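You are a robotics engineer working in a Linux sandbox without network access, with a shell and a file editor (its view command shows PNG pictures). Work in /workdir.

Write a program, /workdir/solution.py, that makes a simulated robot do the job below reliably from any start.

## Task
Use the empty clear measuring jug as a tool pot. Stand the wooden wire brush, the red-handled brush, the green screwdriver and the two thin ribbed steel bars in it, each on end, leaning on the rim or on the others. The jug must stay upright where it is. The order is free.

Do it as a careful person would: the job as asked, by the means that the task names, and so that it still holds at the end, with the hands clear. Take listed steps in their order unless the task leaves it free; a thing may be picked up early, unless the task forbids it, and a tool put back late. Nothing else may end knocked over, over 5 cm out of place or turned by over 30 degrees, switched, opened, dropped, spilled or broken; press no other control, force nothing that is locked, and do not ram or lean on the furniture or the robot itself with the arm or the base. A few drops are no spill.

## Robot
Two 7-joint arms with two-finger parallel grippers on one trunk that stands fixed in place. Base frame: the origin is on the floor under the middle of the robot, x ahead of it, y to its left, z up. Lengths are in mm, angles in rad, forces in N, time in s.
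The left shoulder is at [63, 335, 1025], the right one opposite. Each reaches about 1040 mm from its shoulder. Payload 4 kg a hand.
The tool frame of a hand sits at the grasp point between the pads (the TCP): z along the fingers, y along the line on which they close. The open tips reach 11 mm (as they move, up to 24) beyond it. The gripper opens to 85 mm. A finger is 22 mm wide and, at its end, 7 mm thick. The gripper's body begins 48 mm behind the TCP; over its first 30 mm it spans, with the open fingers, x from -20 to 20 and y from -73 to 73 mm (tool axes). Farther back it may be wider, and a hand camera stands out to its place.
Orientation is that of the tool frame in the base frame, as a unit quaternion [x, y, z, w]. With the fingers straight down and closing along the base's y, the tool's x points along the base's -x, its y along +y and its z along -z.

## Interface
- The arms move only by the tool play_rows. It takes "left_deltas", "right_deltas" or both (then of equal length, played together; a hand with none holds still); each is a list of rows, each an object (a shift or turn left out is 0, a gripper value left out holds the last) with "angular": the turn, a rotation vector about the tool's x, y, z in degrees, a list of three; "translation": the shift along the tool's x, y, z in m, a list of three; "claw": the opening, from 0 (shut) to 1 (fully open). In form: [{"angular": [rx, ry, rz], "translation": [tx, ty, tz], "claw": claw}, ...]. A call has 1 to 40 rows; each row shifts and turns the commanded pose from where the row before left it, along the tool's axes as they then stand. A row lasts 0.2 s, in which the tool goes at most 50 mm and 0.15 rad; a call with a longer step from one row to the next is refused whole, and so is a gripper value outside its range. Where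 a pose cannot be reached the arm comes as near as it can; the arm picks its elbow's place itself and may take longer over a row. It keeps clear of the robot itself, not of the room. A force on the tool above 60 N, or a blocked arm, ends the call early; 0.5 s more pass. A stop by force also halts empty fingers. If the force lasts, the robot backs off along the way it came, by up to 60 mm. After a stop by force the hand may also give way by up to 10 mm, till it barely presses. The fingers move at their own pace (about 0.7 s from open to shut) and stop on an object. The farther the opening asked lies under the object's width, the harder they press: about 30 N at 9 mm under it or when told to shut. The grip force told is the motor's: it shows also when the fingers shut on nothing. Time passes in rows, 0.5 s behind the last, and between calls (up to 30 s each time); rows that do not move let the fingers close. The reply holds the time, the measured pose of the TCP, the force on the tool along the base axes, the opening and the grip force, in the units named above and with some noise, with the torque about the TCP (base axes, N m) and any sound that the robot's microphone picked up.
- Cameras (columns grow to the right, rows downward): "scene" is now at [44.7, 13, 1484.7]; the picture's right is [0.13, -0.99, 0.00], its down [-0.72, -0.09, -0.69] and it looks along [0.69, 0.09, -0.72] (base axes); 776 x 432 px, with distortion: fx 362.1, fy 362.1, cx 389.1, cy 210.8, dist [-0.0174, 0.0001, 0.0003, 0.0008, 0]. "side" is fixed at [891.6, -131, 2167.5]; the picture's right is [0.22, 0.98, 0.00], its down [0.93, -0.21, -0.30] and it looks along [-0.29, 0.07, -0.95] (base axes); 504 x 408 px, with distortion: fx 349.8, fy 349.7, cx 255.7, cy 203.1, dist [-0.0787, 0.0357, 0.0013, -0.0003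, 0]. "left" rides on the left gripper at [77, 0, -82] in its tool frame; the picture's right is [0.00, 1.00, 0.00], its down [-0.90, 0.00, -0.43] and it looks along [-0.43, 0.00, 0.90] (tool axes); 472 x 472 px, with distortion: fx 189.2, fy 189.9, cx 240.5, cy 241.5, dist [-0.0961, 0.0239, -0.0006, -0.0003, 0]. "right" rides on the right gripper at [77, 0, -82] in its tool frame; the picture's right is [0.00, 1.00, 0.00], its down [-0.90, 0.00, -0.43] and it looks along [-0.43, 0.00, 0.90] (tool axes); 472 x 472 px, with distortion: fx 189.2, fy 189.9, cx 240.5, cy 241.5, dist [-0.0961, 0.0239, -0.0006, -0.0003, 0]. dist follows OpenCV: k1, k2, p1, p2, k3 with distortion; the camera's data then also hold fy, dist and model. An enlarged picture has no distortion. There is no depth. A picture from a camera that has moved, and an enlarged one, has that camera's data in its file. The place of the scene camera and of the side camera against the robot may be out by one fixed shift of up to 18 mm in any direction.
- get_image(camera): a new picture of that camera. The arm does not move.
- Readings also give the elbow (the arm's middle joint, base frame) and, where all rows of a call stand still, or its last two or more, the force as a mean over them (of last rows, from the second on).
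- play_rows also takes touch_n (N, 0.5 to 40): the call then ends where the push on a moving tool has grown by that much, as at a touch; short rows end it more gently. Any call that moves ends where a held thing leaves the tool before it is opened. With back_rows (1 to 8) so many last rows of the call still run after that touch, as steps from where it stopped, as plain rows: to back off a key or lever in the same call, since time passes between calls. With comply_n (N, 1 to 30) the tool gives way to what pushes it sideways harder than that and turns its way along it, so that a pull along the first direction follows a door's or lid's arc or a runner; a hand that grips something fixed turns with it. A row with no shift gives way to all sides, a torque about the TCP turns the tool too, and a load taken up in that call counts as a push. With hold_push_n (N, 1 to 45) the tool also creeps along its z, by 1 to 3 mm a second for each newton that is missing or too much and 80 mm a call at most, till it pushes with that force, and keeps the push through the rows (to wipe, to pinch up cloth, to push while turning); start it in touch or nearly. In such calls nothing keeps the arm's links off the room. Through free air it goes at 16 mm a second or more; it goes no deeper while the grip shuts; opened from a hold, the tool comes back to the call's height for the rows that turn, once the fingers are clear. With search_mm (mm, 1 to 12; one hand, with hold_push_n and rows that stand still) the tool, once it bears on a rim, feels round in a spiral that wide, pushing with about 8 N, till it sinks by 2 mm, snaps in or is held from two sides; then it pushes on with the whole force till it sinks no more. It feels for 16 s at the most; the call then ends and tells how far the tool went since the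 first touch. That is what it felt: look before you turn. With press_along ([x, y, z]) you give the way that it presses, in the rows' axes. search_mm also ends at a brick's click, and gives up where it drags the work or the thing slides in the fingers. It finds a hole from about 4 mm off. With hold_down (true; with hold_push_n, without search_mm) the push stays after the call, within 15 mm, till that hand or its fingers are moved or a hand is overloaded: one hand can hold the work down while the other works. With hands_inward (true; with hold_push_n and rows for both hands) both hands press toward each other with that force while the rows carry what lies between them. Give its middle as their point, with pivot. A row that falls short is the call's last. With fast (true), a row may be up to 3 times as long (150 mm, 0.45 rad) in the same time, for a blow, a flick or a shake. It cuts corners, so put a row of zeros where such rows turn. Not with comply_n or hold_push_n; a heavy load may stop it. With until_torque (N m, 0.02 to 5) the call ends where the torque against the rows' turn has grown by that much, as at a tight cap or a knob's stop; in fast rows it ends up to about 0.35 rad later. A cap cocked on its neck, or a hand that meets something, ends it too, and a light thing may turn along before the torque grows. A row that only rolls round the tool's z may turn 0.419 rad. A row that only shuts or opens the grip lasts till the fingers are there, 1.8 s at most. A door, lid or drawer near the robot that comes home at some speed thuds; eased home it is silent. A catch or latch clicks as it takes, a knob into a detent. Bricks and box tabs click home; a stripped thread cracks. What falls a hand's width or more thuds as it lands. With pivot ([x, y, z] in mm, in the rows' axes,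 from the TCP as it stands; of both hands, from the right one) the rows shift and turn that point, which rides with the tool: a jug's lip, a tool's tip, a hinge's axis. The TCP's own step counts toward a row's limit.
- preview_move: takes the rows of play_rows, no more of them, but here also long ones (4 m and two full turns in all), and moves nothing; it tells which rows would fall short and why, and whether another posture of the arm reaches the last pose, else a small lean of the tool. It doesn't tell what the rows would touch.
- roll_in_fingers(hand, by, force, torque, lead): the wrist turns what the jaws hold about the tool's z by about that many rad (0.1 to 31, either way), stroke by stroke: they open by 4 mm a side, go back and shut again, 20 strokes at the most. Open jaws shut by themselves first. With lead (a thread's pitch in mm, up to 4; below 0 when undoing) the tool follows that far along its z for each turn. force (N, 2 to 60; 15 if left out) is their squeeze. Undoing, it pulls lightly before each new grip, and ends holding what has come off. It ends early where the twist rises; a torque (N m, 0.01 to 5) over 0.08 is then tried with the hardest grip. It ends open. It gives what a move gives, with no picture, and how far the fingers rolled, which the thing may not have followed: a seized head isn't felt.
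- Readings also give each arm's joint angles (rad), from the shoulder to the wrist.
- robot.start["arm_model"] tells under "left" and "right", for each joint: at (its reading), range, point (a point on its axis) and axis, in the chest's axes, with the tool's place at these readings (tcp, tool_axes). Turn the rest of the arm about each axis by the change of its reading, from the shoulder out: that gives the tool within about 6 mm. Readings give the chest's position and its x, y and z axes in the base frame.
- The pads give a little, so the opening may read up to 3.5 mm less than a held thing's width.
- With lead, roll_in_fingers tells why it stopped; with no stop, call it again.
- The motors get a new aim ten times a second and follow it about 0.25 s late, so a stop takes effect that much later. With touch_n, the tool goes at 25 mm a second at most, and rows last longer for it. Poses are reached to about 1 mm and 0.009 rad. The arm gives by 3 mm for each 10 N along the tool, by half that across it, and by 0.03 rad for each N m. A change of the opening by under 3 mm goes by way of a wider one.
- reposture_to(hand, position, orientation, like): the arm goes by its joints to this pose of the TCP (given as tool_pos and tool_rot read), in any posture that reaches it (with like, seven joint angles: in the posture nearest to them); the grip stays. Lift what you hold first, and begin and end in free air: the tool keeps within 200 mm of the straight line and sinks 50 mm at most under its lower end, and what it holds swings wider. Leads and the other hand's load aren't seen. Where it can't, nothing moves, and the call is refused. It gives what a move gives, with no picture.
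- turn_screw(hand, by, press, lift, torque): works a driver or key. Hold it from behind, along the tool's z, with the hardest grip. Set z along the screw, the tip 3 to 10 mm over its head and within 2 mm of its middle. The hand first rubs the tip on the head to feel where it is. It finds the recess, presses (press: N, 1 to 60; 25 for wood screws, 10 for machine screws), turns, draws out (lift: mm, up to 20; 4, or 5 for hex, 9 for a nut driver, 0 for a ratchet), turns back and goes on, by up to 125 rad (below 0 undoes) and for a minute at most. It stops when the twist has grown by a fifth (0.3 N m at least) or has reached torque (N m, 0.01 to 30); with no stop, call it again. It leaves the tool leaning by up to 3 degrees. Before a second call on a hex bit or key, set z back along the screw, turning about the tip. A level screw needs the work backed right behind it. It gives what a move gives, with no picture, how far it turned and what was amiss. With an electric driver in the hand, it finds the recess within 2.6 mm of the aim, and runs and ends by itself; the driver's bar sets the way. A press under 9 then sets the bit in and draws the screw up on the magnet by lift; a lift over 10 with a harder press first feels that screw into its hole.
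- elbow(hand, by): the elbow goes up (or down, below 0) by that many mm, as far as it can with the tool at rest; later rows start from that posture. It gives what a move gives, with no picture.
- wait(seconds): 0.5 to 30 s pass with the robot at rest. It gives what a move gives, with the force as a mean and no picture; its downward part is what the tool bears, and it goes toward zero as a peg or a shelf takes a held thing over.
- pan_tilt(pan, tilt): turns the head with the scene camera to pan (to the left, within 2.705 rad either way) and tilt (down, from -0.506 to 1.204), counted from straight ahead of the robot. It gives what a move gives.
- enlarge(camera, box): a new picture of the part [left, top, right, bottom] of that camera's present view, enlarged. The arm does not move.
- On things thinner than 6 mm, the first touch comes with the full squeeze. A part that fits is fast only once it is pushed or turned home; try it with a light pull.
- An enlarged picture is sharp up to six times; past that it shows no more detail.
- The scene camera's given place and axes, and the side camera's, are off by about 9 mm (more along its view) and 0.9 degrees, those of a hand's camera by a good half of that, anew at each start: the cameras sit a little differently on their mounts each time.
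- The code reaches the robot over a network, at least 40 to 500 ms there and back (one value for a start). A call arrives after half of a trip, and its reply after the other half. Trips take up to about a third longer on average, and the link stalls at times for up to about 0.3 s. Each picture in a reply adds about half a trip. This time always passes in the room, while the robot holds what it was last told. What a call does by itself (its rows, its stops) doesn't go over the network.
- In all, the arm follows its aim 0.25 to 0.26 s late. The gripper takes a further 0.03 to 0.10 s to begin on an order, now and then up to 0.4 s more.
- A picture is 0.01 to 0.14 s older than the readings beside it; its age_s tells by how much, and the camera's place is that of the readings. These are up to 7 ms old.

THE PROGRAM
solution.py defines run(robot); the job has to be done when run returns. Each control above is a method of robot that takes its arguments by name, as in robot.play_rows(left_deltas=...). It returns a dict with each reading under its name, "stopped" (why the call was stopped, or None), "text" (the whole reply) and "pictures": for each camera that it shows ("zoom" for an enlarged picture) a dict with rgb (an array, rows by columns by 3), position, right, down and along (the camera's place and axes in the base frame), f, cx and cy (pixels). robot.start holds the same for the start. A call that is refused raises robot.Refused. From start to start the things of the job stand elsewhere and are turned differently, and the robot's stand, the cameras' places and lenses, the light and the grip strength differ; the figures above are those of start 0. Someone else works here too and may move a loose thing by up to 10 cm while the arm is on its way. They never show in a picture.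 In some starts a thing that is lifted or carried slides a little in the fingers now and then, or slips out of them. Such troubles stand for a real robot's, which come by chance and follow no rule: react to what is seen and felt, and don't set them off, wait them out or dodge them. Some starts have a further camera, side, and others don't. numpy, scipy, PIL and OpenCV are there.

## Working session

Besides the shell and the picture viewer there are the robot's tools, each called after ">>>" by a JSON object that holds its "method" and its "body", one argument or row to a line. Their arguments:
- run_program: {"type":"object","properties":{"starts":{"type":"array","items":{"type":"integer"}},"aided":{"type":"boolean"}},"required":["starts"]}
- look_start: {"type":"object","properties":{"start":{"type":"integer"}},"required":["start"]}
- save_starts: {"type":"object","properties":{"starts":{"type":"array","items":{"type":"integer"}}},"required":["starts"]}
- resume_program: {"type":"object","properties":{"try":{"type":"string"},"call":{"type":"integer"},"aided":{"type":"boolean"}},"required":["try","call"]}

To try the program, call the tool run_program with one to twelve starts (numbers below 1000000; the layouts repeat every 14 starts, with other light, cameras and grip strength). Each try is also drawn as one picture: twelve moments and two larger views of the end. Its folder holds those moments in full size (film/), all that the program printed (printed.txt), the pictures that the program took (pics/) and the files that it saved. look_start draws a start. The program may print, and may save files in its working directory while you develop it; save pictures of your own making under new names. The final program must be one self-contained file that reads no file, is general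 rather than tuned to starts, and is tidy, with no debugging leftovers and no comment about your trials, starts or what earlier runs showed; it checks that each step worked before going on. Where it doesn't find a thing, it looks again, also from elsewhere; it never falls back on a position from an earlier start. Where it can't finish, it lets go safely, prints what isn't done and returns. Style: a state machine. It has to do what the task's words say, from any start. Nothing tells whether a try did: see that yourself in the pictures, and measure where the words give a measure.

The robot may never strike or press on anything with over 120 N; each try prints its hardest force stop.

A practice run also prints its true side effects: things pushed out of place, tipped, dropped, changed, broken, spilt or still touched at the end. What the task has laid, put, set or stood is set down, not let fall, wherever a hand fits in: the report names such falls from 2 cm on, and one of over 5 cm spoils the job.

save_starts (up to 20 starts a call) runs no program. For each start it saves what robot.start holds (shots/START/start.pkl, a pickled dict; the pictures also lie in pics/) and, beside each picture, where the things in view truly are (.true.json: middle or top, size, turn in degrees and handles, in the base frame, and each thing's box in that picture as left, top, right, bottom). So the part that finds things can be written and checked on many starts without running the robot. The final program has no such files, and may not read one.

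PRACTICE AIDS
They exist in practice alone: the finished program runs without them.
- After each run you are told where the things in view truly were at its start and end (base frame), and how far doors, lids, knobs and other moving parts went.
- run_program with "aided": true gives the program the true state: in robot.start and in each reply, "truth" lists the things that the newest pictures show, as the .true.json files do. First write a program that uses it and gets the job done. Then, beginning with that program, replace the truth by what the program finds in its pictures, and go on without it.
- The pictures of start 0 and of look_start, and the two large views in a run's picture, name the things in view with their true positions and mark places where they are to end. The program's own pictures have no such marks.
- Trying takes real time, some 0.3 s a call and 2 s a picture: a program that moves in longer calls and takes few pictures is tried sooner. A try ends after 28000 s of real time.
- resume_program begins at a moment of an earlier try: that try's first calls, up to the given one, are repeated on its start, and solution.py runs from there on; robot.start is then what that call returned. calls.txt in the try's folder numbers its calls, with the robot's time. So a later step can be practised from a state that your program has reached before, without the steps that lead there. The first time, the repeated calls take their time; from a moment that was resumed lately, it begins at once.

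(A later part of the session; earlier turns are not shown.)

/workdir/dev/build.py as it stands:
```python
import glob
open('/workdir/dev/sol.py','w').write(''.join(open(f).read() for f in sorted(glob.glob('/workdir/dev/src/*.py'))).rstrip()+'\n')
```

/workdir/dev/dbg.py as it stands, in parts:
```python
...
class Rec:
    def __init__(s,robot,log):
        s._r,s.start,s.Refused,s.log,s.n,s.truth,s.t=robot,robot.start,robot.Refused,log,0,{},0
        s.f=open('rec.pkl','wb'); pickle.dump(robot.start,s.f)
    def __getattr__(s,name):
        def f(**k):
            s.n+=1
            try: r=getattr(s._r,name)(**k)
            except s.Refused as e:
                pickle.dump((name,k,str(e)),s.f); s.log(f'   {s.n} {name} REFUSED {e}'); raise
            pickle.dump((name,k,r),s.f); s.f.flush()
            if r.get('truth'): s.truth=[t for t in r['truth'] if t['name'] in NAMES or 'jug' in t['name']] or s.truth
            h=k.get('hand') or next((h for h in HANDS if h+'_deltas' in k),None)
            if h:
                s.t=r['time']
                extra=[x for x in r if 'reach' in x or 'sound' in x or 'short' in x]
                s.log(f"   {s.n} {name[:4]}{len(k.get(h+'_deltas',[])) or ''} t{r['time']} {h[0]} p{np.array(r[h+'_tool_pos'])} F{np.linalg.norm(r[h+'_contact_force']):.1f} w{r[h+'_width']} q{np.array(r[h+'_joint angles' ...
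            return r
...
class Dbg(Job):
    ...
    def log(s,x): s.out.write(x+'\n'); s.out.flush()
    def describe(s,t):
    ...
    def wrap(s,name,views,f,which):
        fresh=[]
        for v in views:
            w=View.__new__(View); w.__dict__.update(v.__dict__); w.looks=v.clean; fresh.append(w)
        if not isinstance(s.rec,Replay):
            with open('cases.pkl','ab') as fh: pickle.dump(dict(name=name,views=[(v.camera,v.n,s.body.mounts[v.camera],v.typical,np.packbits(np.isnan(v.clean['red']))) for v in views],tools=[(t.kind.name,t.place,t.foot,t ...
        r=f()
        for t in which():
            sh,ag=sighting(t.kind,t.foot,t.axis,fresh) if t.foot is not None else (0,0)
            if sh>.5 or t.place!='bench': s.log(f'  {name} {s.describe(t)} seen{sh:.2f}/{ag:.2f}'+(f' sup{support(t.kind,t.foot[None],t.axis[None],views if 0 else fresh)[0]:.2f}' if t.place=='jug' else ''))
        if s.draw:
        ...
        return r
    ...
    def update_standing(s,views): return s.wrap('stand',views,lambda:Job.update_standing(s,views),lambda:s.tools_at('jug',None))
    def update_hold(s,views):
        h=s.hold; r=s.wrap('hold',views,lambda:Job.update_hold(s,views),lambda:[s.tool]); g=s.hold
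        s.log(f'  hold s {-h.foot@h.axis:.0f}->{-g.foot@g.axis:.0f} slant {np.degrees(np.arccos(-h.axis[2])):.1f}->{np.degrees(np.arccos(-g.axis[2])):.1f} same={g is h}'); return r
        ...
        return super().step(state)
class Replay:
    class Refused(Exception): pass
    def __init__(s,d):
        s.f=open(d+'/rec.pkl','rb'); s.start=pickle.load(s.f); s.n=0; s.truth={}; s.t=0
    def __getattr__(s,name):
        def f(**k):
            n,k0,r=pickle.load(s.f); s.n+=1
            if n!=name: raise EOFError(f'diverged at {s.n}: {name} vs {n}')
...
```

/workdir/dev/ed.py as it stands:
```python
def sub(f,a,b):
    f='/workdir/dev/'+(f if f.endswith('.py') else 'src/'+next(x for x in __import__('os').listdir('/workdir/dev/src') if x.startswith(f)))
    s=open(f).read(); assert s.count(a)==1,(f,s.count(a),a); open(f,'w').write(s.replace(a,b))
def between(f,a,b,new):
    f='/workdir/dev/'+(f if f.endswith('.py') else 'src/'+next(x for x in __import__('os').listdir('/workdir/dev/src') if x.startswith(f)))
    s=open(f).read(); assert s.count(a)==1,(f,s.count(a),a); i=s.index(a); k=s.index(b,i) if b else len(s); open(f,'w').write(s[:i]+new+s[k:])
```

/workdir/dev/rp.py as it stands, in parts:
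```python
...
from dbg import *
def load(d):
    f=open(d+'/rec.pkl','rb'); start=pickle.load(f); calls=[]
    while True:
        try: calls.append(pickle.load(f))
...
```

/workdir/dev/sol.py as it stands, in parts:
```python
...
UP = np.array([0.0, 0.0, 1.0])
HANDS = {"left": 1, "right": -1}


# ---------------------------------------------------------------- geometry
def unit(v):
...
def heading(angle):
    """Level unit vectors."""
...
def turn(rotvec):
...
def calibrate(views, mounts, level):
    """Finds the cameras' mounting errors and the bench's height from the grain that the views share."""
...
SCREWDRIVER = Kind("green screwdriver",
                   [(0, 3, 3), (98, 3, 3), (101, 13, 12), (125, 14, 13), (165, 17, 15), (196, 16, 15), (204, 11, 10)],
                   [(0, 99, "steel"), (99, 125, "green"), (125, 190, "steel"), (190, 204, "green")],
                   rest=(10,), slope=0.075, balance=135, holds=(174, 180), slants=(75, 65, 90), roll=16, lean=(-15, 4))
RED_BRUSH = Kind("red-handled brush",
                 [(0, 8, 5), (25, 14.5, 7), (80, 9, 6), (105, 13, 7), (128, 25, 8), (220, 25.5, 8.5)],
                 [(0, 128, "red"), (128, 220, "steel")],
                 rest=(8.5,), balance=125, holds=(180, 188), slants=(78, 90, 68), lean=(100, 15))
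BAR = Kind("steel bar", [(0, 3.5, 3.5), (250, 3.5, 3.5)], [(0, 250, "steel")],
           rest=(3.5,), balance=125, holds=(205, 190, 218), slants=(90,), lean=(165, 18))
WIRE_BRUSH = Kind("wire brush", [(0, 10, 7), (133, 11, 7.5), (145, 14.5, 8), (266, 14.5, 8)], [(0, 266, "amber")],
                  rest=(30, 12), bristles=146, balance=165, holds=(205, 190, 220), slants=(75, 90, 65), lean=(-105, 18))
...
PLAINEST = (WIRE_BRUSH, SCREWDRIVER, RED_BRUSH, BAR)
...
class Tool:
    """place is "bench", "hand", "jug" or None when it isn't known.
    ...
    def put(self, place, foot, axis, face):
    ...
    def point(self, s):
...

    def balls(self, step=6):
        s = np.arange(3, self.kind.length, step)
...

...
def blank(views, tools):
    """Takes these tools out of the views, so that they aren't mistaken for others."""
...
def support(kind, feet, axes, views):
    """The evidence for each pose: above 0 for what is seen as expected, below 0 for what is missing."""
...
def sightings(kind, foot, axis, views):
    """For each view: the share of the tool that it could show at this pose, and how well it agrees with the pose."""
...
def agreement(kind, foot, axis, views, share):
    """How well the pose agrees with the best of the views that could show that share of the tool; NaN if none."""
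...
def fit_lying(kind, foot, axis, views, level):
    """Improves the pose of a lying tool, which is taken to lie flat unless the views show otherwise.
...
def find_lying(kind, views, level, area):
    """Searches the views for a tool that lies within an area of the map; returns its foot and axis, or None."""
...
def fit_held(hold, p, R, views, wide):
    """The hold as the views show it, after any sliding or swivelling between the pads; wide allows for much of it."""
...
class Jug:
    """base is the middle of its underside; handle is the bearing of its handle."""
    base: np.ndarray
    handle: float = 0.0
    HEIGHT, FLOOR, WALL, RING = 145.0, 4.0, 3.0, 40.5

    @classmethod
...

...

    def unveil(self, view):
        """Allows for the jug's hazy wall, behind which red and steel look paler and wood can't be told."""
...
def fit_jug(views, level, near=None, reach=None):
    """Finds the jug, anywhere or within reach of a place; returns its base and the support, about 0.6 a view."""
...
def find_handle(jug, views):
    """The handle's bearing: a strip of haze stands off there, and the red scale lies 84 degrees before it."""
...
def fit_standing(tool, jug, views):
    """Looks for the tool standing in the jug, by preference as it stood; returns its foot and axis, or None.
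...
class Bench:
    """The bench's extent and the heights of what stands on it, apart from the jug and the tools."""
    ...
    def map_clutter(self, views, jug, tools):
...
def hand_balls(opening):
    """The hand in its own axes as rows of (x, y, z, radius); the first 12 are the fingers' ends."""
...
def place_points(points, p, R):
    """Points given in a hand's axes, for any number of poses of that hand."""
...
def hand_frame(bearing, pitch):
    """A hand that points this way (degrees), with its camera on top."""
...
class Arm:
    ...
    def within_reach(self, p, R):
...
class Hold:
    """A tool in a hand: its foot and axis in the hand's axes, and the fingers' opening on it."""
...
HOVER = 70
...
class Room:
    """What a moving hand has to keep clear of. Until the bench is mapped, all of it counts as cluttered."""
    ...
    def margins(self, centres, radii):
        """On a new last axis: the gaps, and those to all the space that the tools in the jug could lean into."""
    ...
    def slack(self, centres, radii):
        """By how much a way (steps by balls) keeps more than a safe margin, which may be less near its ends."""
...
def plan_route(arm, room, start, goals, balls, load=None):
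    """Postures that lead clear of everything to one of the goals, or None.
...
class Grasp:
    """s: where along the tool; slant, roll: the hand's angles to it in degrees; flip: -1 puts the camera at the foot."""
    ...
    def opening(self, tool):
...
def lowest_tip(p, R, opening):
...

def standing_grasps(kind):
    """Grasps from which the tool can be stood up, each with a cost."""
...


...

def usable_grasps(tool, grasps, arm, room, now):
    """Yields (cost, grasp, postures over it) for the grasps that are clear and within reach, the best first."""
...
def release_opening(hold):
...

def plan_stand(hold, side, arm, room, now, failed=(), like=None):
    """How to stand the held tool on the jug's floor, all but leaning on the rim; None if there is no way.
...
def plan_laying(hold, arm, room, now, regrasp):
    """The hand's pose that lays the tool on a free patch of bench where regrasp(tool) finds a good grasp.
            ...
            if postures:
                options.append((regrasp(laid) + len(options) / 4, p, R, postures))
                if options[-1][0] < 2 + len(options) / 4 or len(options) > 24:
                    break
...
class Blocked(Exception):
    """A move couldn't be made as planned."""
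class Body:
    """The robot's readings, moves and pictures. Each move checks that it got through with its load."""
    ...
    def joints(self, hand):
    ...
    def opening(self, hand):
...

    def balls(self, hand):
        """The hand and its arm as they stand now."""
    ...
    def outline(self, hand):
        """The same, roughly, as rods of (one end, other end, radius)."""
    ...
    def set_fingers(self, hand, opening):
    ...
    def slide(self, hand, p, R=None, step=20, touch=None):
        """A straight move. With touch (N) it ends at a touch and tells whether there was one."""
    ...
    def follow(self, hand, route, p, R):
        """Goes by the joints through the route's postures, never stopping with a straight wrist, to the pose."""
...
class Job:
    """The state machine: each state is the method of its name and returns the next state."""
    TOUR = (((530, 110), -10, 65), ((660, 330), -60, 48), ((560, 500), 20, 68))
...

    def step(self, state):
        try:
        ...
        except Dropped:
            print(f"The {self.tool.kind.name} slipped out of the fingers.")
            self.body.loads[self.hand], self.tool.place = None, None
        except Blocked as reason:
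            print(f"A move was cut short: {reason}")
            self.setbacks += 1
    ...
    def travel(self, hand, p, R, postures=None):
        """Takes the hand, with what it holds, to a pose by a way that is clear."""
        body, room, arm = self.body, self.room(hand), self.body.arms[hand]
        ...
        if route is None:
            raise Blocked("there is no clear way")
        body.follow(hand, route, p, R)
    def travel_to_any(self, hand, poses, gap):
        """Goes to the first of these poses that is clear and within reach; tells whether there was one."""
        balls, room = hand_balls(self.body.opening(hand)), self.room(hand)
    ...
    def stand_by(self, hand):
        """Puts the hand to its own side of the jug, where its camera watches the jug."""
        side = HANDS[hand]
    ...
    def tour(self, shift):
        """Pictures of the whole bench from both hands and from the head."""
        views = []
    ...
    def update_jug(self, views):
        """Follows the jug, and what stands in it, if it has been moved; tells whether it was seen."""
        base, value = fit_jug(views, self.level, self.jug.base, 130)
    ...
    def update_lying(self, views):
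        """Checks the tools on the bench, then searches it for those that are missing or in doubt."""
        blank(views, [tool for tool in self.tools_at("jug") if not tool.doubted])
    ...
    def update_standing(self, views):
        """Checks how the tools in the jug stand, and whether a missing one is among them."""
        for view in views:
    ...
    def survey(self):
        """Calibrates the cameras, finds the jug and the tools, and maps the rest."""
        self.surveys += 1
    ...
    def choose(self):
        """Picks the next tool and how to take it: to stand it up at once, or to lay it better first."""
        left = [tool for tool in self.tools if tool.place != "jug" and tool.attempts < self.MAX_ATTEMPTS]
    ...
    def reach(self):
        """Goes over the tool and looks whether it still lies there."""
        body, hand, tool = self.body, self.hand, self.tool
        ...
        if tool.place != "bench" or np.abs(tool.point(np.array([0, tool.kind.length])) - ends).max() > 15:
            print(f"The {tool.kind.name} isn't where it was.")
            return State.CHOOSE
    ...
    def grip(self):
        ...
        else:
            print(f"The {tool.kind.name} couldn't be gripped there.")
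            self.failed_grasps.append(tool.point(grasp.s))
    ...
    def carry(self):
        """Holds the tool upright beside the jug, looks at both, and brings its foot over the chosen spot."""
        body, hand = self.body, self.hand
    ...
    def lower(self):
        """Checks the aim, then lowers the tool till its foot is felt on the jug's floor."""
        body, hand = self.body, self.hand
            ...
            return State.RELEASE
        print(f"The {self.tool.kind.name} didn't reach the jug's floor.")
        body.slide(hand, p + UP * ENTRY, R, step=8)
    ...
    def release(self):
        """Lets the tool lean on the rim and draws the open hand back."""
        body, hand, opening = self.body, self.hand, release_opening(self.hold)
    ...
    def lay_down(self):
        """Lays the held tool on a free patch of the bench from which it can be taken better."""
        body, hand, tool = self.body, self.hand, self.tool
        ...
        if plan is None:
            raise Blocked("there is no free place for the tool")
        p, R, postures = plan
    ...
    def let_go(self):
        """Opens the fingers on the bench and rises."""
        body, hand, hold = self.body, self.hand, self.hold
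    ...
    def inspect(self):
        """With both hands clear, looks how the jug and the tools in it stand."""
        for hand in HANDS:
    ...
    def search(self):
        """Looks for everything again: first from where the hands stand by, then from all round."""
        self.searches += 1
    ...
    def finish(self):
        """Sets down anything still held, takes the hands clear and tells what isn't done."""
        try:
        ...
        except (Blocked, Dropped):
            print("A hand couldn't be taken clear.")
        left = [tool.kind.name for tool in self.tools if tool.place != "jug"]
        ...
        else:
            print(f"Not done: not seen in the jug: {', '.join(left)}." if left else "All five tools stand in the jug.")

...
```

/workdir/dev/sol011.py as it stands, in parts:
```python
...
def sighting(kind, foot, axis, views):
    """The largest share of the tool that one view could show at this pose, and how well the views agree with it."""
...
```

```bash
cd /workdir/dev; python - <<'E'
from ed import *
sub('30','''    handle: float = 0.0
''','''    handle: float = 0.0
    doubted: bool = False
''')
between('50','def standing_grasps','def usable_grasps','''def spares(kind):
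    """How much wider than the tool the fingers may open, with a cost; widest where bristles may stick out."""
    return zip((52, 30, 18) if kind.bristles else (30, 18), (0, 2, 4))


def standing_grasps(kind):
    """Grasps from which the tool can be stood up, each with a cost."""
    rolls = [0, kind.roll / 2, -kind.roll / 2, kind.roll, -kind.roll] if kind.roll else [0]
    return [(i + 1.5 * j + abs(roll) / 5 + tight, Grasp(s, slant, roll, 1, spare))
            for i, s in enumerate(kind.holds) for j, slant in enumerate(kind.slants)
            for roll in rolls for spare, tight in spares(kind)]


def carrying_grasps(kind):
    """Grasps near the balance point, good enough to lay the tool elsewhere, each with a cost."""
    slants = (90, 80, 100) if kind is BAR else (90, 78, 102, 66, 114, 54, 126, 45, 135)
    rolls = (0, 10, -10, 18, -18, 26, -26) if kind.roll else (0, 7, -7)
    return [(abs(off) / 12 + abs(slant - 90) / 12 + abs(roll) / 5 + tight, Grasp(kind.balance + off, slant, roll, flip, spare))
            for off in (0, 22, -22, 45, -45, 68, -68, 90, -90) for slant in slants for roll in rolls
            for flip in (1, -1) for spare, tight in spares(kind) if abs(off) < 50 or kind is BAR]


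''')
sub('50','''options.append((regrasp(laid) + len(options) / 4, p, R, postures))
                if options[-1][0] < 2 + len(options) / 4 or''','''options.append((regrasp(laid) + np.linalg.norm(postures[0] - now) / 2 + len(options) / 4, p, R, postures))
                if options[-1][0] < 3 + len(options) / 4 or''')
sub('20','''    def balls(self, step=6):''','''    def ways(self):
        """The tool with each end as its foot that may be one."""
        return [self] + [replace(self, foot=self.point(BAR.length), axis=-self.axis)] * (self.kind is BAR)

    def balls(self, step=6):''')
E
cat > src/70_job.py <<'E'


# ---------------------------------------------------------------- the job

class State(Enum):
    SURVEY = auto()
    CHOOSE = auto()
    REACH = auto()
    GRIP = auto()
    CARRY = auto()
    LOWER = auto()
    RELEASE = auto()
    LAY_DOWN = auto()
    INSPECT = auto()
    SEARCH = auto()
    RECOVER = auto()
    FINISH = auto()


def box_around(middles, reach, top):
    """The corners of a box that stands on each of these points."""
    corners = np.array(list(itertools.product((-reach, reach), (-reach, reach), (0, top))))
    return (np.reshape(middles, (-1, 1, 3)) + corners).reshape(-1, 3)


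class Job:
    """The state machine: each state is the method of its name and returns the next state."""
    TOUR = (((530, 110), -10, 65), ((660, 330), -60, 48), ((560, 500), 20, 68))
    MAX_STEPS, MAX_SETBACKS, MAX_ATTEMPTS, MAX_CARRIES, MAX_SEARCHES = 220, 12, 9, 4, 3

    def __init__(self, robot):
        self.body = Body(robot)
        self.level, self.bench, self.jug = 900.0, None, None
        self.tools = [Tool(kind) for kind in (SCREWDRIVER, RED_BRUSH, WIRE_BRUSH, BAR, BAR)]
        self.hand = self.tool = self.grasp = self.postures = self.stand = None
        self.direct, self.failed_grasps, self.failed_stands = True, [], []
        self.surveys = self.searches = self.carries = self.setbacks = 0

    def run(self):
        state = State.SURVEY
        for _ in range(self.MAX_STEPS):
            if state is State.FINISH:
                break
            state = self.step(state)
        self.finish()

    def step(self, state):
        try:
            return getattr(self, state.name.lower())()
        except Dropped:
            print(f"The {self.tool.kind.name} slipped out of the fingers.")
            self.body.loads[self.hand], self.tool.place, self.searches = None, None, 0
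        except Blocked as reason:
            print(f"A move was cut short: {reason}")
            self.setbacks += 1
        return State.RECOVER if self.setbacks < self.MAX_SETBACKS else State.FINISH

    # ------------------------------------------------------------ moving about

    @property
    def hold(self):
        return self.body.loads.get(self.hand)

    def tools_at(self, *places):
        return [tool for tool in self.tools if tool.place in places]

    def room(self, hand, without=None):
        tools = [tool for tool in self.tools_at("bench", "jug") if tool is not without]
        return Room(self.level, self.bench, self.jug, tools, self.body.outline(OTHER[hand]))

    def margin(self, hand, p, R):
        """How clear of everything the hand, with what it holds, would be at this pose."""
        balls = self.body.hand_and_load(hand)
        return self.room(hand).margins(place_points(balls[:, :3], p, R), balls[:, 3]).min()

    def travel(self, hand, p, R, postures):
        """Takes the hand, with what it holds, to a pose by a way that is clear."""
        body, room, balls = self.body, self.room(hand), self.body.hand_and_load(hand)
        hold, now, (start, frame) = body.loads[hand], body.joints(hand), body.pose(hand)
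        change = np.abs(postures[0] - now)
        if change.max() < 0.6 and change[2] < 0.25 and min(abs(now[5]), abs(postures[0][5])) > 0.35:
            shares = np.linspace(0, 1, 14)[:, None]
            frames = frame @ turn(shares * Rotation.from_matrix(frame.T @ R).as_rotvec())
            if room.slack(place_points(balls[:, :3], start + shares * (p - start), frames), balls[:, 3]) >= 0:
                body.slide(hand, p, R)
                return
        load = hold and hold.foot + hold.axis * hold.tool.kind.balance
        route = plan_route(body.arms[hand], room, now, postures[:2], balls, load)
        if route is None:
            raise Blocked("there is no clear way")
        body.follow(hand, route, p, R)

    def travel_to_any(self, hand, poses, margin, like=None):
        """Goes to the first of these poses that is clear and within reach; tells whether there was one."""
        here, frame = self.body.pose(hand)
        for p, R in poses:
            if self.margin(hand, p, R) < margin:
                continue
            if np.linalg.norm(here - p) < 25 and np.abs(frame - R).max() < 0.1:
                return True
            postures = self.body.arms[hand].postures([(p, R)], self.body.joints(hand) if like is None else like)
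            if postures:
                self.travel(hand, p, R, postures if like is None else postures[:1])
                return True
        return False

    def stand_by(self, hand):
        """Puts the hand to its own side of the jug, where its camera watches the jug."""
        side = HANDS[hand]
        self.travel_to_any(hand, [(self.jug.base + heading(np.radians(side * bearing)) * away + UP * height,
                                   hand_frame(side * (bearing - 180), 11))
                                  for height in (250, 310) for away in (320, 270) for bearing in (122, 110, 135)], 35)

    # ------------------------------------------------------------ looking

    def look(self, cameras, points):
        return [self.body.look(camera, self.level, points) for camera in cameras]

    def look_over_bench(self):
        return [self.body.look("scene", self.level, box_around((750, y, self.level), 230, 100)) for y in (400, 0, -400)]

    def tour(self, shift):
        """Pictures of the whole bench from both hands and from the head."""
        views = []
        for hand, side in HANDS.items():
            for (x, y), bearing, pitch in self.TOUR:
                place = np.array([x + shift, side * y, self.level + 300])
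                poses = [(place + UP * lift, hand_frame(side * bearing, pitch - lift / 6)) for lift in (0, 50, 100)]
                if self.travel_to_any(hand, poses, 25):
                    width = self.body.lenses[hand]["rgb"].shape[1]
                    views.append(self.body.look(hand, self.level, box=width * np.array([0.16, 0.02, 0.84, 0.7])))
        return views + self.look_over_bench()

    def look_at_jug(self):
        points = box_around(self.jug.base, 115, 280)
        if self.hold:
            held = place_points(self.hold.balls()[:, :3], *self.body.pose(self.hand))
            points = np.vstack([points, box_around(held, 25, 25)])
        return self.look(self.body.lenses, points)

    def update_jug(self, views):
        """Follows the jug, and what stands in it, if it has been moved; tells whether it was seen."""
        jug = self.jug
        base, value = fit_jug(views, self.level, jug.base, 130)
        shift = np.linalg.norm(base - jug.base)
        jug.doubted = value < (0.4 if shift < 15 else 0.8)
        if shift > 2.5 and not jug.doubted:
            for tool in self.tools_at("jug"):
                tool.foot = tool.foot + base - jug.base
            jug.base = base
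            if shift > 15:
                jug.handle = find_handle(jug, views)
        return not jug.doubted

    def update_lying(self, views):
        """Checks the tools on the bench, then searches it for those that are missing or in doubt."""
        blank(views, [tool for tool in self.tools_at("jug") if not tool.doubted])
        for tool in self.tools_at("bench"):
            if sightings(tool.kind, tool.foot, tool.axis, views)[0].max() > 0.7:
                pose = fit_lying(tool.kind, tool.foot, tool.axis, views, self.level)[:2]
                if not agreement(tool.kind, *pose, views, 0.5) > 0.55:
                    tool.place = None
                    continue
                tool.foot, tool.axis = pose
            blank(views, [tool])
        for tool in self.tools:
            if (tool.place is None or tool.doubted) and (pose := find_lying(tool.kind, views, self.level, self.bench.top)):
                tool.put("bench", *pose, -UP)
                blank(views, [tool])

    def update_standing(self, views):
        """Checks how the tools in the jug stand, and whether a missing one is among them."""
        for view in views:
            self.jug.unveil(view)
        blank(views, self.tools_at("bench"))
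        for tool in sorted(self.tools_at("jug", None), key=lambda tool: (not tool.place, PLAINEST.index(tool.kind))):
            pose = fit_standing(tool, self.jug, views)
            if pose:
                tool.put("jug", *pose, tool.face if tool.place else pose[1] * (1, 1, 0))
                blank(views, [tool])
            elif tool.place:
                tool.doubted = True

    def update_hold(self, views, wide=True):
        self.body.loads[self.hand] = fit_held(self.hold, *self.body.pose(self.hand), views, wide)
        self.follow_hold("hand")
        blank(views, [self.tool])

    def follow_hold(self, place):
        """Notes the held tool's pose in the room."""
        p, R = self.body.pose(self.hand)
        self.tool.put(place, p + R @ self.hold.foot, R @ self.hold.axis, R[:, 2])

    # ------------------------------------------------------------ deciding

    def grasps(self, hand, tool, grasps):
        """The usable ones of these grasps, the best first; those at a spot where one has failed count as worse."""
        rated = [(cost + 4 * sum(np.linalg.norm(tool.point(grasp.s) - spot) < 7 for spot in self.failed_grasps), grasp)
                 for cost, grasp in grasps]
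        return usable_grasps(tool, rated, self.body.arms[hand], self.room(hand, self.tool), self.body.joints(hand))

    def plan_stand(self, hand, hold, like=None):
        return plan_stand(hold, HANDS[hand], self.body.arms[hand], self.room(hand, self.tool), self.body.joints(hand),
                          self.failed_stands, like)

    def plan_taking(self, hands):
        """How to take the tool: (hand, tool with its foot chosen, grasp, postures, whether to stand it up at once)."""
        direct, shifts = [], []
        for hand, way in itertools.product(hands, self.tool.ways()):
            for cost, grasp, postures in itertools.islice(self.grasps(hand, way, standing_grasps(way.kind)), 3):
                stand = self.plan_stand(hand, grasp.hold(way, *grasp.pose(way, self.level)[:2]))
                if stand:
                    direct.append((cost + stand.cost / 3 + 2 * (hand != hands[0]), cost, (hand, way, grasp, postures, True)))
        _, least, best = min(direct, key=lambda option: option[0], default=(0, np.inf, None))
        handicap = 9 + 3 * self.tool.attempts
        for hand in hands if least > handicap else ():
            for cost, grasp, postures in itertools.islice(self.grasps(hand, self.tool, carrying_grasps(self.tool.kind)), 1):
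                shifts.append((cost + handicap, (hand, self.tool, grasp, postures, False)))
        return min([(least, best)] + shifts, key=lambda option: option[0])[1]

    # ------------------------------------------------------------ the states

    def survey(self):
        """Calibrates the cameras, finds the jug and the tools, and maps the rest."""
        self.surveys += 1
        views = self.tour(-40 * (self.surveys - 1))
        self.level = calibrate(views, self.body.mounts, self.level)
        base, value = fit_jug(views, self.level)
        if value < 1.2:
            return State.SURVEY if self.surveys < self.MAX_SEARCHES else State.FINISH
        for camera in self.body.lenses:
            colours = [view.typical for view in views if view.camera == camera]
            self.body.bench_colours[camera] = np.median(colours, axis=0) if colours else None
        self.jug, self.bench = Jug(base), Bench(views, self.level)
        self.jug.handle = find_handle(self.jug, views)
        self.update_lying(views)
        self.bench.map_clutter(views, self.jug, self.tools_at("bench"))
        return State.CHOOSE

    def choose(self):
        """Picks the next tool and how to take it: to stand it up at once, or to lay it better first."""
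        missing = self.jug.doubted or self.tools_at(None)
        if self.searches < (self.MAX_SEARCHES if missing else any(tool.doubted for tool in self.tools)):
            return State.SEARCH
        for tool in self.tools_at("bench"):
            if self.jug.doubted or tool.attempts >= self.MAX_ATTEMPTS:
                continue
            self.tool, y = tool, tool.point(tool.kind.balance)[1]
            hands = sorted((hand for hand in HANDS if HANDS[hand] * y > -130), key=lambda hand: -HANDS[hand] * y)
            self.stand_by(OTHER[hands[0]])
            plan = self.plan_taking(hands)
            if plan:
                self.hand, way, self.grasp, self.postures, self.direct = plan
                tool.foot, tool.axis = way.foot, way.axis
                tool.attempts += 1
                return State.REACH
        return State.FINISH

    def reach(self):
        """Goes over the tool and looks whether it still lies there."""
        hand, tool, ends = self.hand, self.tool, self.tool.ends()
        self.stand_by(OTHER[hand])
        p, R, _ = self.grasp.pose(tool, self.level)
        self.body.set_fingers(hand, self.grasp.opening(tool))
        self.travel(hand, p + UP * HOVER, R, self.postures)
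        self.update_lying(self.look((hand, "scene"), box_around(ends, 110, 0)))
        if tool.place != "bench" or np.abs(tool.ends() - ends).max() > 20:
            print(f"The {tool.kind.name} isn't where it was.")
            return State.CHOOSE
        return State.GRIP

    def grip(self):
        """Shuts the fingers on the tool, once they are seen to be round it, and lifts it."""
        body, hand, tool, grasp = self.body, self.hand, self.tool, self.grasp
        p, R, _ = grasp.pose(tool, self.level)
        if self.feel_down(p, R) and self.straddles():
            body.set_fingers(hand, 0)
            if max(2, 0.6 * grasp.width(tool) - 2) < body.opening(hand) < grasp.width(tool) + 14:
                hold = grasp.hold(tool, *body.pose(hand))
                body.loads[hand] = Hold(tool, hold.foot * (1, 0, 1), unit(hold.axis * (1, 0, 1)), body.opening(hand))
                tool.place, self.carries, self.failed_stands = "hand", 0, []
                body.slide(hand, p + UP * HOVER, R, step=10)
                return State.CARRY if self.direct else State.LAY_DOWN
            body.set_fingers(hand, grasp.opening(tool))
        print(f"The {tool.kind.name} couldn't be gripped there.")
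        self.failed_grasps.append(tool.point(grasp.s))
        body.slide(hand, p + UP * HOVER, R, step=10)
        self.update_lying(self.look((hand, "scene"), box_around(tool.ends(), 110, 0)))
        return State.CHOOSE

    def feel_down(self, p, R):
        """Lowers the open fingers round the tool, by the feel of the bench; tells whether nothing was in their way."""
        body, hand = self.body, self.hand
        height = lowest_tip(p, R, self.grasp.opening(self.tool)) - self.level
        body.slide(hand, p + UP * HOVER, R)
        touched = (body.slide(hand, p + UP * 8, R, step=4, touch=4)
                   or body.slide(hand, p - UP * (height + 6) * (height < 9), R, step=1.2, touch=2.5))
        raised = (body.pose(hand)[0][2] - p[2] + height) * touched
        if raised < 6:
            body.slide(hand, p + UP * raised, R)
        return raised < 6

    def straddles(self):
        """Looks whether the tool lies between the open fingers. A view too poor to tell counts as a yes."""
        tool, (p, R) = self.tool, self.body.pose(self.hand)
        views = self.look([self.hand], box_around(tool.ends(), 30, 0))
        foot, axis, _ = fit_lying(tool.kind, tool.foot, tool.axis, views, self.level)
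        off = foot + axis * self.grasp.s - tool.point(self.grasp.s)
        if agreement(tool.kind, foot, axis, views, 0.15) > 0.45:
            return abs(off @ R[:, 1]) < 9 and abs(off @ axis) < 18
        return tool.attempts > 2 or np.isnan(agreement(tool.kind, tool.foot, tool.axis, views, 0.15))

    def carry(self):
        """Holds the tool upright beside the jug, looks at both, and brings its foot over the chosen spot."""
        hand, side = self.hand, HANDS[self.hand]
        self.carries += 1
        stand = self.carries <= self.MAX_CARRIES and self.plan_stand(hand, self.hold)
        if not stand:
            return State.LAY_DOWN
        beside = [(stand.p + UP * lift + away * heading(np.radians(side * bearing)), stand.R)
                  for lift in (190, 235, 290) for away in (120, 160, 200) for bearing in (100, 125, 150)]
        self.travel_to_any(hand, beside + [(stand.p + stand.rise, stand.R)], 30, like=stand.postures[0])
        views = self.look_at_jug()
        self.update_hold(views)
        if not self.update_jug(views):
            return State.LAY_DOWN
        if self.failed_stands:
            self.update_standing(views)
        return State.LOWER if self.go_over_jug(stand.R) else State.LAY_DOWN

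    def go_over_jug(self, like):
        """Plans how to stand the tool and takes it high over that spot; tells whether there was a way."""
        self.stand = stand = self.plan_stand(self.hand, self.hold, like)
        if stand:
            self.travel(self.hand, stand.p + stand.rise, stand.R, stand.postures)
        return bool(stand)

    def aim(self):
        """Where in the jug the held tool's foot and waist will be."""
        points = self.hold.foot + np.outer((0, Jug.HEIGHT), self.hold.axis)
        return place_points(points, self.stand.p, self.stand.R) - self.jug.base

    def lower(self):
        """Checks the aim, then lowers the tool till its foot is felt on the jug's floor."""
        body, hand, aimed = self.body, self.hand, self.aim()
        views = self.look_at_jug()
        self.update_hold(views)
        if not self.update_jug(views):
            return State.CARRY
        if np.abs(self.aim() - aimed).max() > 4 and not self.go_over_jug(self.stand.R):
            return State.LAY_DOWN
        p, R = self.stand.p, self.stand.R
        body.slide(hand, p + self.stand.rise, R)
        touched = body.slide(hand, p + UP * 15, R, step=3, touch=3) or body.slide(hand, p - UP * 15, R, step=1.2, touch=2.5)
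        self.follow_hold("hand")
        if not touched or self.tool.foot[2] > self.level + Jug.FLOOR + 8:
            views = self.look_at_jug()
            for view in views:
                self.jug.unveil(view)
            blank(views, self.tools_at("jug"))
            self.update_hold(views, wide=False)
        if self.tool.foot[2] < self.level + Jug.FLOOR + (8 if touched else 3):
            return State.RELEASE
        print(f"The {self.tool.kind.name} didn't reach the jug's floor.")
        self.failed_stands.append(p)
        body.slide(hand, p + self.stand.rise, R, step=6)
        return State.CARRY

    def release(self):
        """Lets the tool lean on the rim and draws the open hand back."""
        self.open_hand("jug", release_opening(self.hold))
        p, R = self.body.pose(self.hand)
        self.body.slide(self.hand, p - 70 * R[:, 2], step=7)
        self.searches, self.failed_stands = 0, []
        return State.INSPECT

    def open_hand(self, place, opening):
        self.follow_hold(place)
        self.body.loads[self.hand] = None
        self.body.set_fingers(self.hand, opening)

    def lay_down(self):
        """Lays the held tool on a free patch of the bench from which it can be taken better."""
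        body, hand = self.body, self.hand
        self.carries = self.MAX_CARRIES
        self.update_hold(self.look(body.lenses, box_around(body.pose(hand)[0] - UP * 180, 230, 260)))

        def regrasp(laid):
            return min(next(self.grasps(hand, way, standing_grasps(way.kind)), [30])[0] for way in laid.ways())

        plan = plan_laying(self.hold, body.arms[hand], self.room(hand), body.joints(hand), regrasp)
        if plan is None:
            raise Blocked("there is no free place for the tool")
        p, R, postures = plan
        self.travel(hand, p + UP * HOVER, R, postures)
        if not body.slide(hand, p + UP * 10, R, step=4, touch=5):
            body.slide(hand, p - UP * 25, R, step=1.5, touch=4)
        self.let_go()
        return State.CHOOSE

    def let_go(self):
        """Opens the fingers on the bench and rises."""
        self.open_hand("bench", self.hold.opening + 18)
        self.body.slide(self.hand, self.body.pose(self.hand)[0] + UP * HOVER, step=10)

    def inspect(self):
        """With both hands clear, looks how the jug and the tools in it stand."""
        for hand in HANDS:
            self.stand_by(hand)
        views = self.look_at_jug()
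        if self.update_jug(views):
            self.update_standing(views)
        return State.CHOOSE

    def search(self):
        """Looks for everything again: first from where the hands stand by, then from all round."""
        self.searches += 1
        if self.searches == 1:
            for hand in HANDS:
                self.stand_by(hand)
            views = self.look_over_bench() + self.look(HANDS, box_around(self.jug.base, 400, 0))
        else:
            views = self.tour(60 * (self.searches % 2))
        self.update_jug(views)
        self.update_lying(views)
        return State.INSPECT if self.tools_at(None) else State.CHOOSE

    def recover(self):
        """After a slip or a blocked move: lifts the hand clear and starts afresh."""
        if self.bench is None:
            return State.SURVEY if self.surveys < self.MAX_SEARCHES else State.FINISH
        for _ in range(8 if self.hand else 0):
            p, R = self.body.pose(self.hand)
            if (self.margin(self.hand, p, R) > 15 or not self.body.arms[self.hand].within_reach(p + UP * 40, R)
                    or self.body.slide(self.hand, p + UP * 40, step=4, touch=6)):
                break
        if self.hold:
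            return State.CARRY if self.direct else State.LAY_DOWN
        return State.CHOOSE

    def finish(self):
        """Sets down anything still held, takes the hands clear and tells what isn't done."""
        try:
            if self.hold:
                below = np.append(self.body.pose(self.hand)[0][:2], self.level)
                if self.body.slide(self.hand, below, step=3, touch=4):
                    self.let_go()
            for hand in HANDS if self.jug else ():
                self.stand_by(hand)
        except (Blocked, Dropped):
            print("A hand couldn't be taken clear.")
        left = [tool.kind.name for tool in self.tools if tool.place != "jug"]
        if self.jug is None or self.jug.doubted:
            print("Not done: the jug isn't seen standing.")
        elif left:
            print(f"Not done: not in the jug: {', '.join(left)}.")
        else:
            print("All five tools stand in the jug.")


def run(robot):
    Job(robot).run()
E
python - <<'E'
from ed import *
sub('00','''HANDS = {"left": 1, "right": -1}
''','''HANDS = {"left": 1, "right": -1}
OTHER = {"left": "right", "right": "left"}
''')
sub('20','''    def ways(self):''','''    def ends(self):
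        return self.point(np.array([0, self.kind.length]))

    def ways(self):''')
sub('60','''    def balls(self, hand):''','''    def hand_and_load(self, hand):
        """The hand and what it holds, as balls in its own axes."""
        return np.vstack([hand_balls(self.opening(hand))] + ([self.loads[hand].balls()] if self.loads[hand] else []))

    def balls(self, hand):''')
sub('dbg.py',"""s.f=open('rec.pkl','wb'); pickle.dump(robot.start,s.f)""","""os.makedirs('rec',exist_ok=True); s.dump(robot.start)
    def dump(s,x):
        with open(f'rec/{s.n//50:03d}.pkl','ab') as f: pickle.dump(x,f)""")
sub('dbg.py',"pickle.dump((name,k,str(e)),s.f);","s.dump((name,k,str(e)));")
sub('dbg.py',"pickle.dump((name,k,r),s.f); s.f.flush()","s.dump((name,k,r))")
sub('dbg.py',"""class Replay:""","""def records(d):
    import glob
    for fn in sorted(glob.glob(d+'/rec/*.pkl')):
        with open(fn,'rb') as f:
            while True:
                try: yield pickle.load(f)
                except EOFError: break
class Replay:""")
sub('dbg.py',"s.f=open(d+'/rec.pkl','rb'); s.start=pickle.load(s.f);","s.f=records(d); s.start=next(s.f);")
sub('dbg.py',"n,k0,r=pickle.load(s.f); s.n+=1","n,k0,r=next(s.f,('end',0,0)); s.n+=1")
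between('rp.py','def load(d):','KINDS','''def load(d):
    a=list(records(d)); return a[0],a[1:]
''')
sub('dbg.py',"sh,ag=sighting(t.kind,t.foot,t.axis,fresh) if t.foot is not None else (0,0)","shs,ags=sightings(t.kind,t.foot,t.axis,fresh) if t.foot is not None else (np.zeros(1),)*2; sh=shs.max()")
sub('dbg.py',"""if sh>.5 or t.place!='bench': s.log(f'  {name} {s.describe(t)} seen{sh:.2f}/{ag:.2f}'+(f' sup{support(t.kind,t.foot[None],t.axis[None],views if 0 else fresh)[0]:.2f}' if t.place=='jug' else ''))""","""if sh>.7 or t.place!='bench': s.log(f'  {name} {s.describe(t)} seen '+' '.join(f'{int(a*9.9)}{int(b*9.9)}' for a,b in zip(shs,ags)))""")
sub('dbg.py',"def update_hold(s,views):","def update_hold(s,views,wide=True):")
sub('dbg.py',"Job.update_hold(s,views)","Job.update_hold(s,views,wide)")
between('dbg.py','    def plan_stand','    def step','''    def go_over_jug(s,like):
        r=Job.go_over_jug(s,like)
        if r:
            p,R=s.stand.p,s.stand.R; a=R@s.hold.axis
            s.log(f'  plan c{s.stand.cost:.1f} foot{(p+R@s.hold.foot-s.jug.base)[:2]} {np.degrees(np.arccos(a[2])):.0f}@{np.degrees(np.arctan2(a[1],a[0])):.0f} az{np.degrees(np.arctan2(R[1,2],R[0,2])):.0f} pit{-np.degrees(np.arcsin(R[2,2])):.0f} q{s.stand.postures[0]}')
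        else: s.log('  plan NONE')
        return r
''')
E
python build.py; python -m pyflakes sol.py 2>&1 | head; python -c "import dbg"; wc -l sol.py
```

```text
python3.13: No module named pyflakes
1611 sol.py
```

```bash
cd /workdir/dev; python build.py; wc -l src/*.py sol.py; cat ../solution.py; ls ../runs | tail -5; df -h /workdir | tail -1
```

```text
    64 src/00_head.py
   169 src/10_view.py
   218 src/20_tools.py
   120 src/30_jug.py
    60 src/35_bench.py
   125 src/40_arm.py
   273 src/50_plan.py
   120 src/60_body.py
   462 src/70_job.py
  1611 sol.py
  3222 total
import sys; sys.path.insert(0,'/workdir/dev')
from dbg import run
011_start4
011_start5
011_start6
011_start7
011_start8
/dev/vda        252G  2.2G   79G   3% /
```

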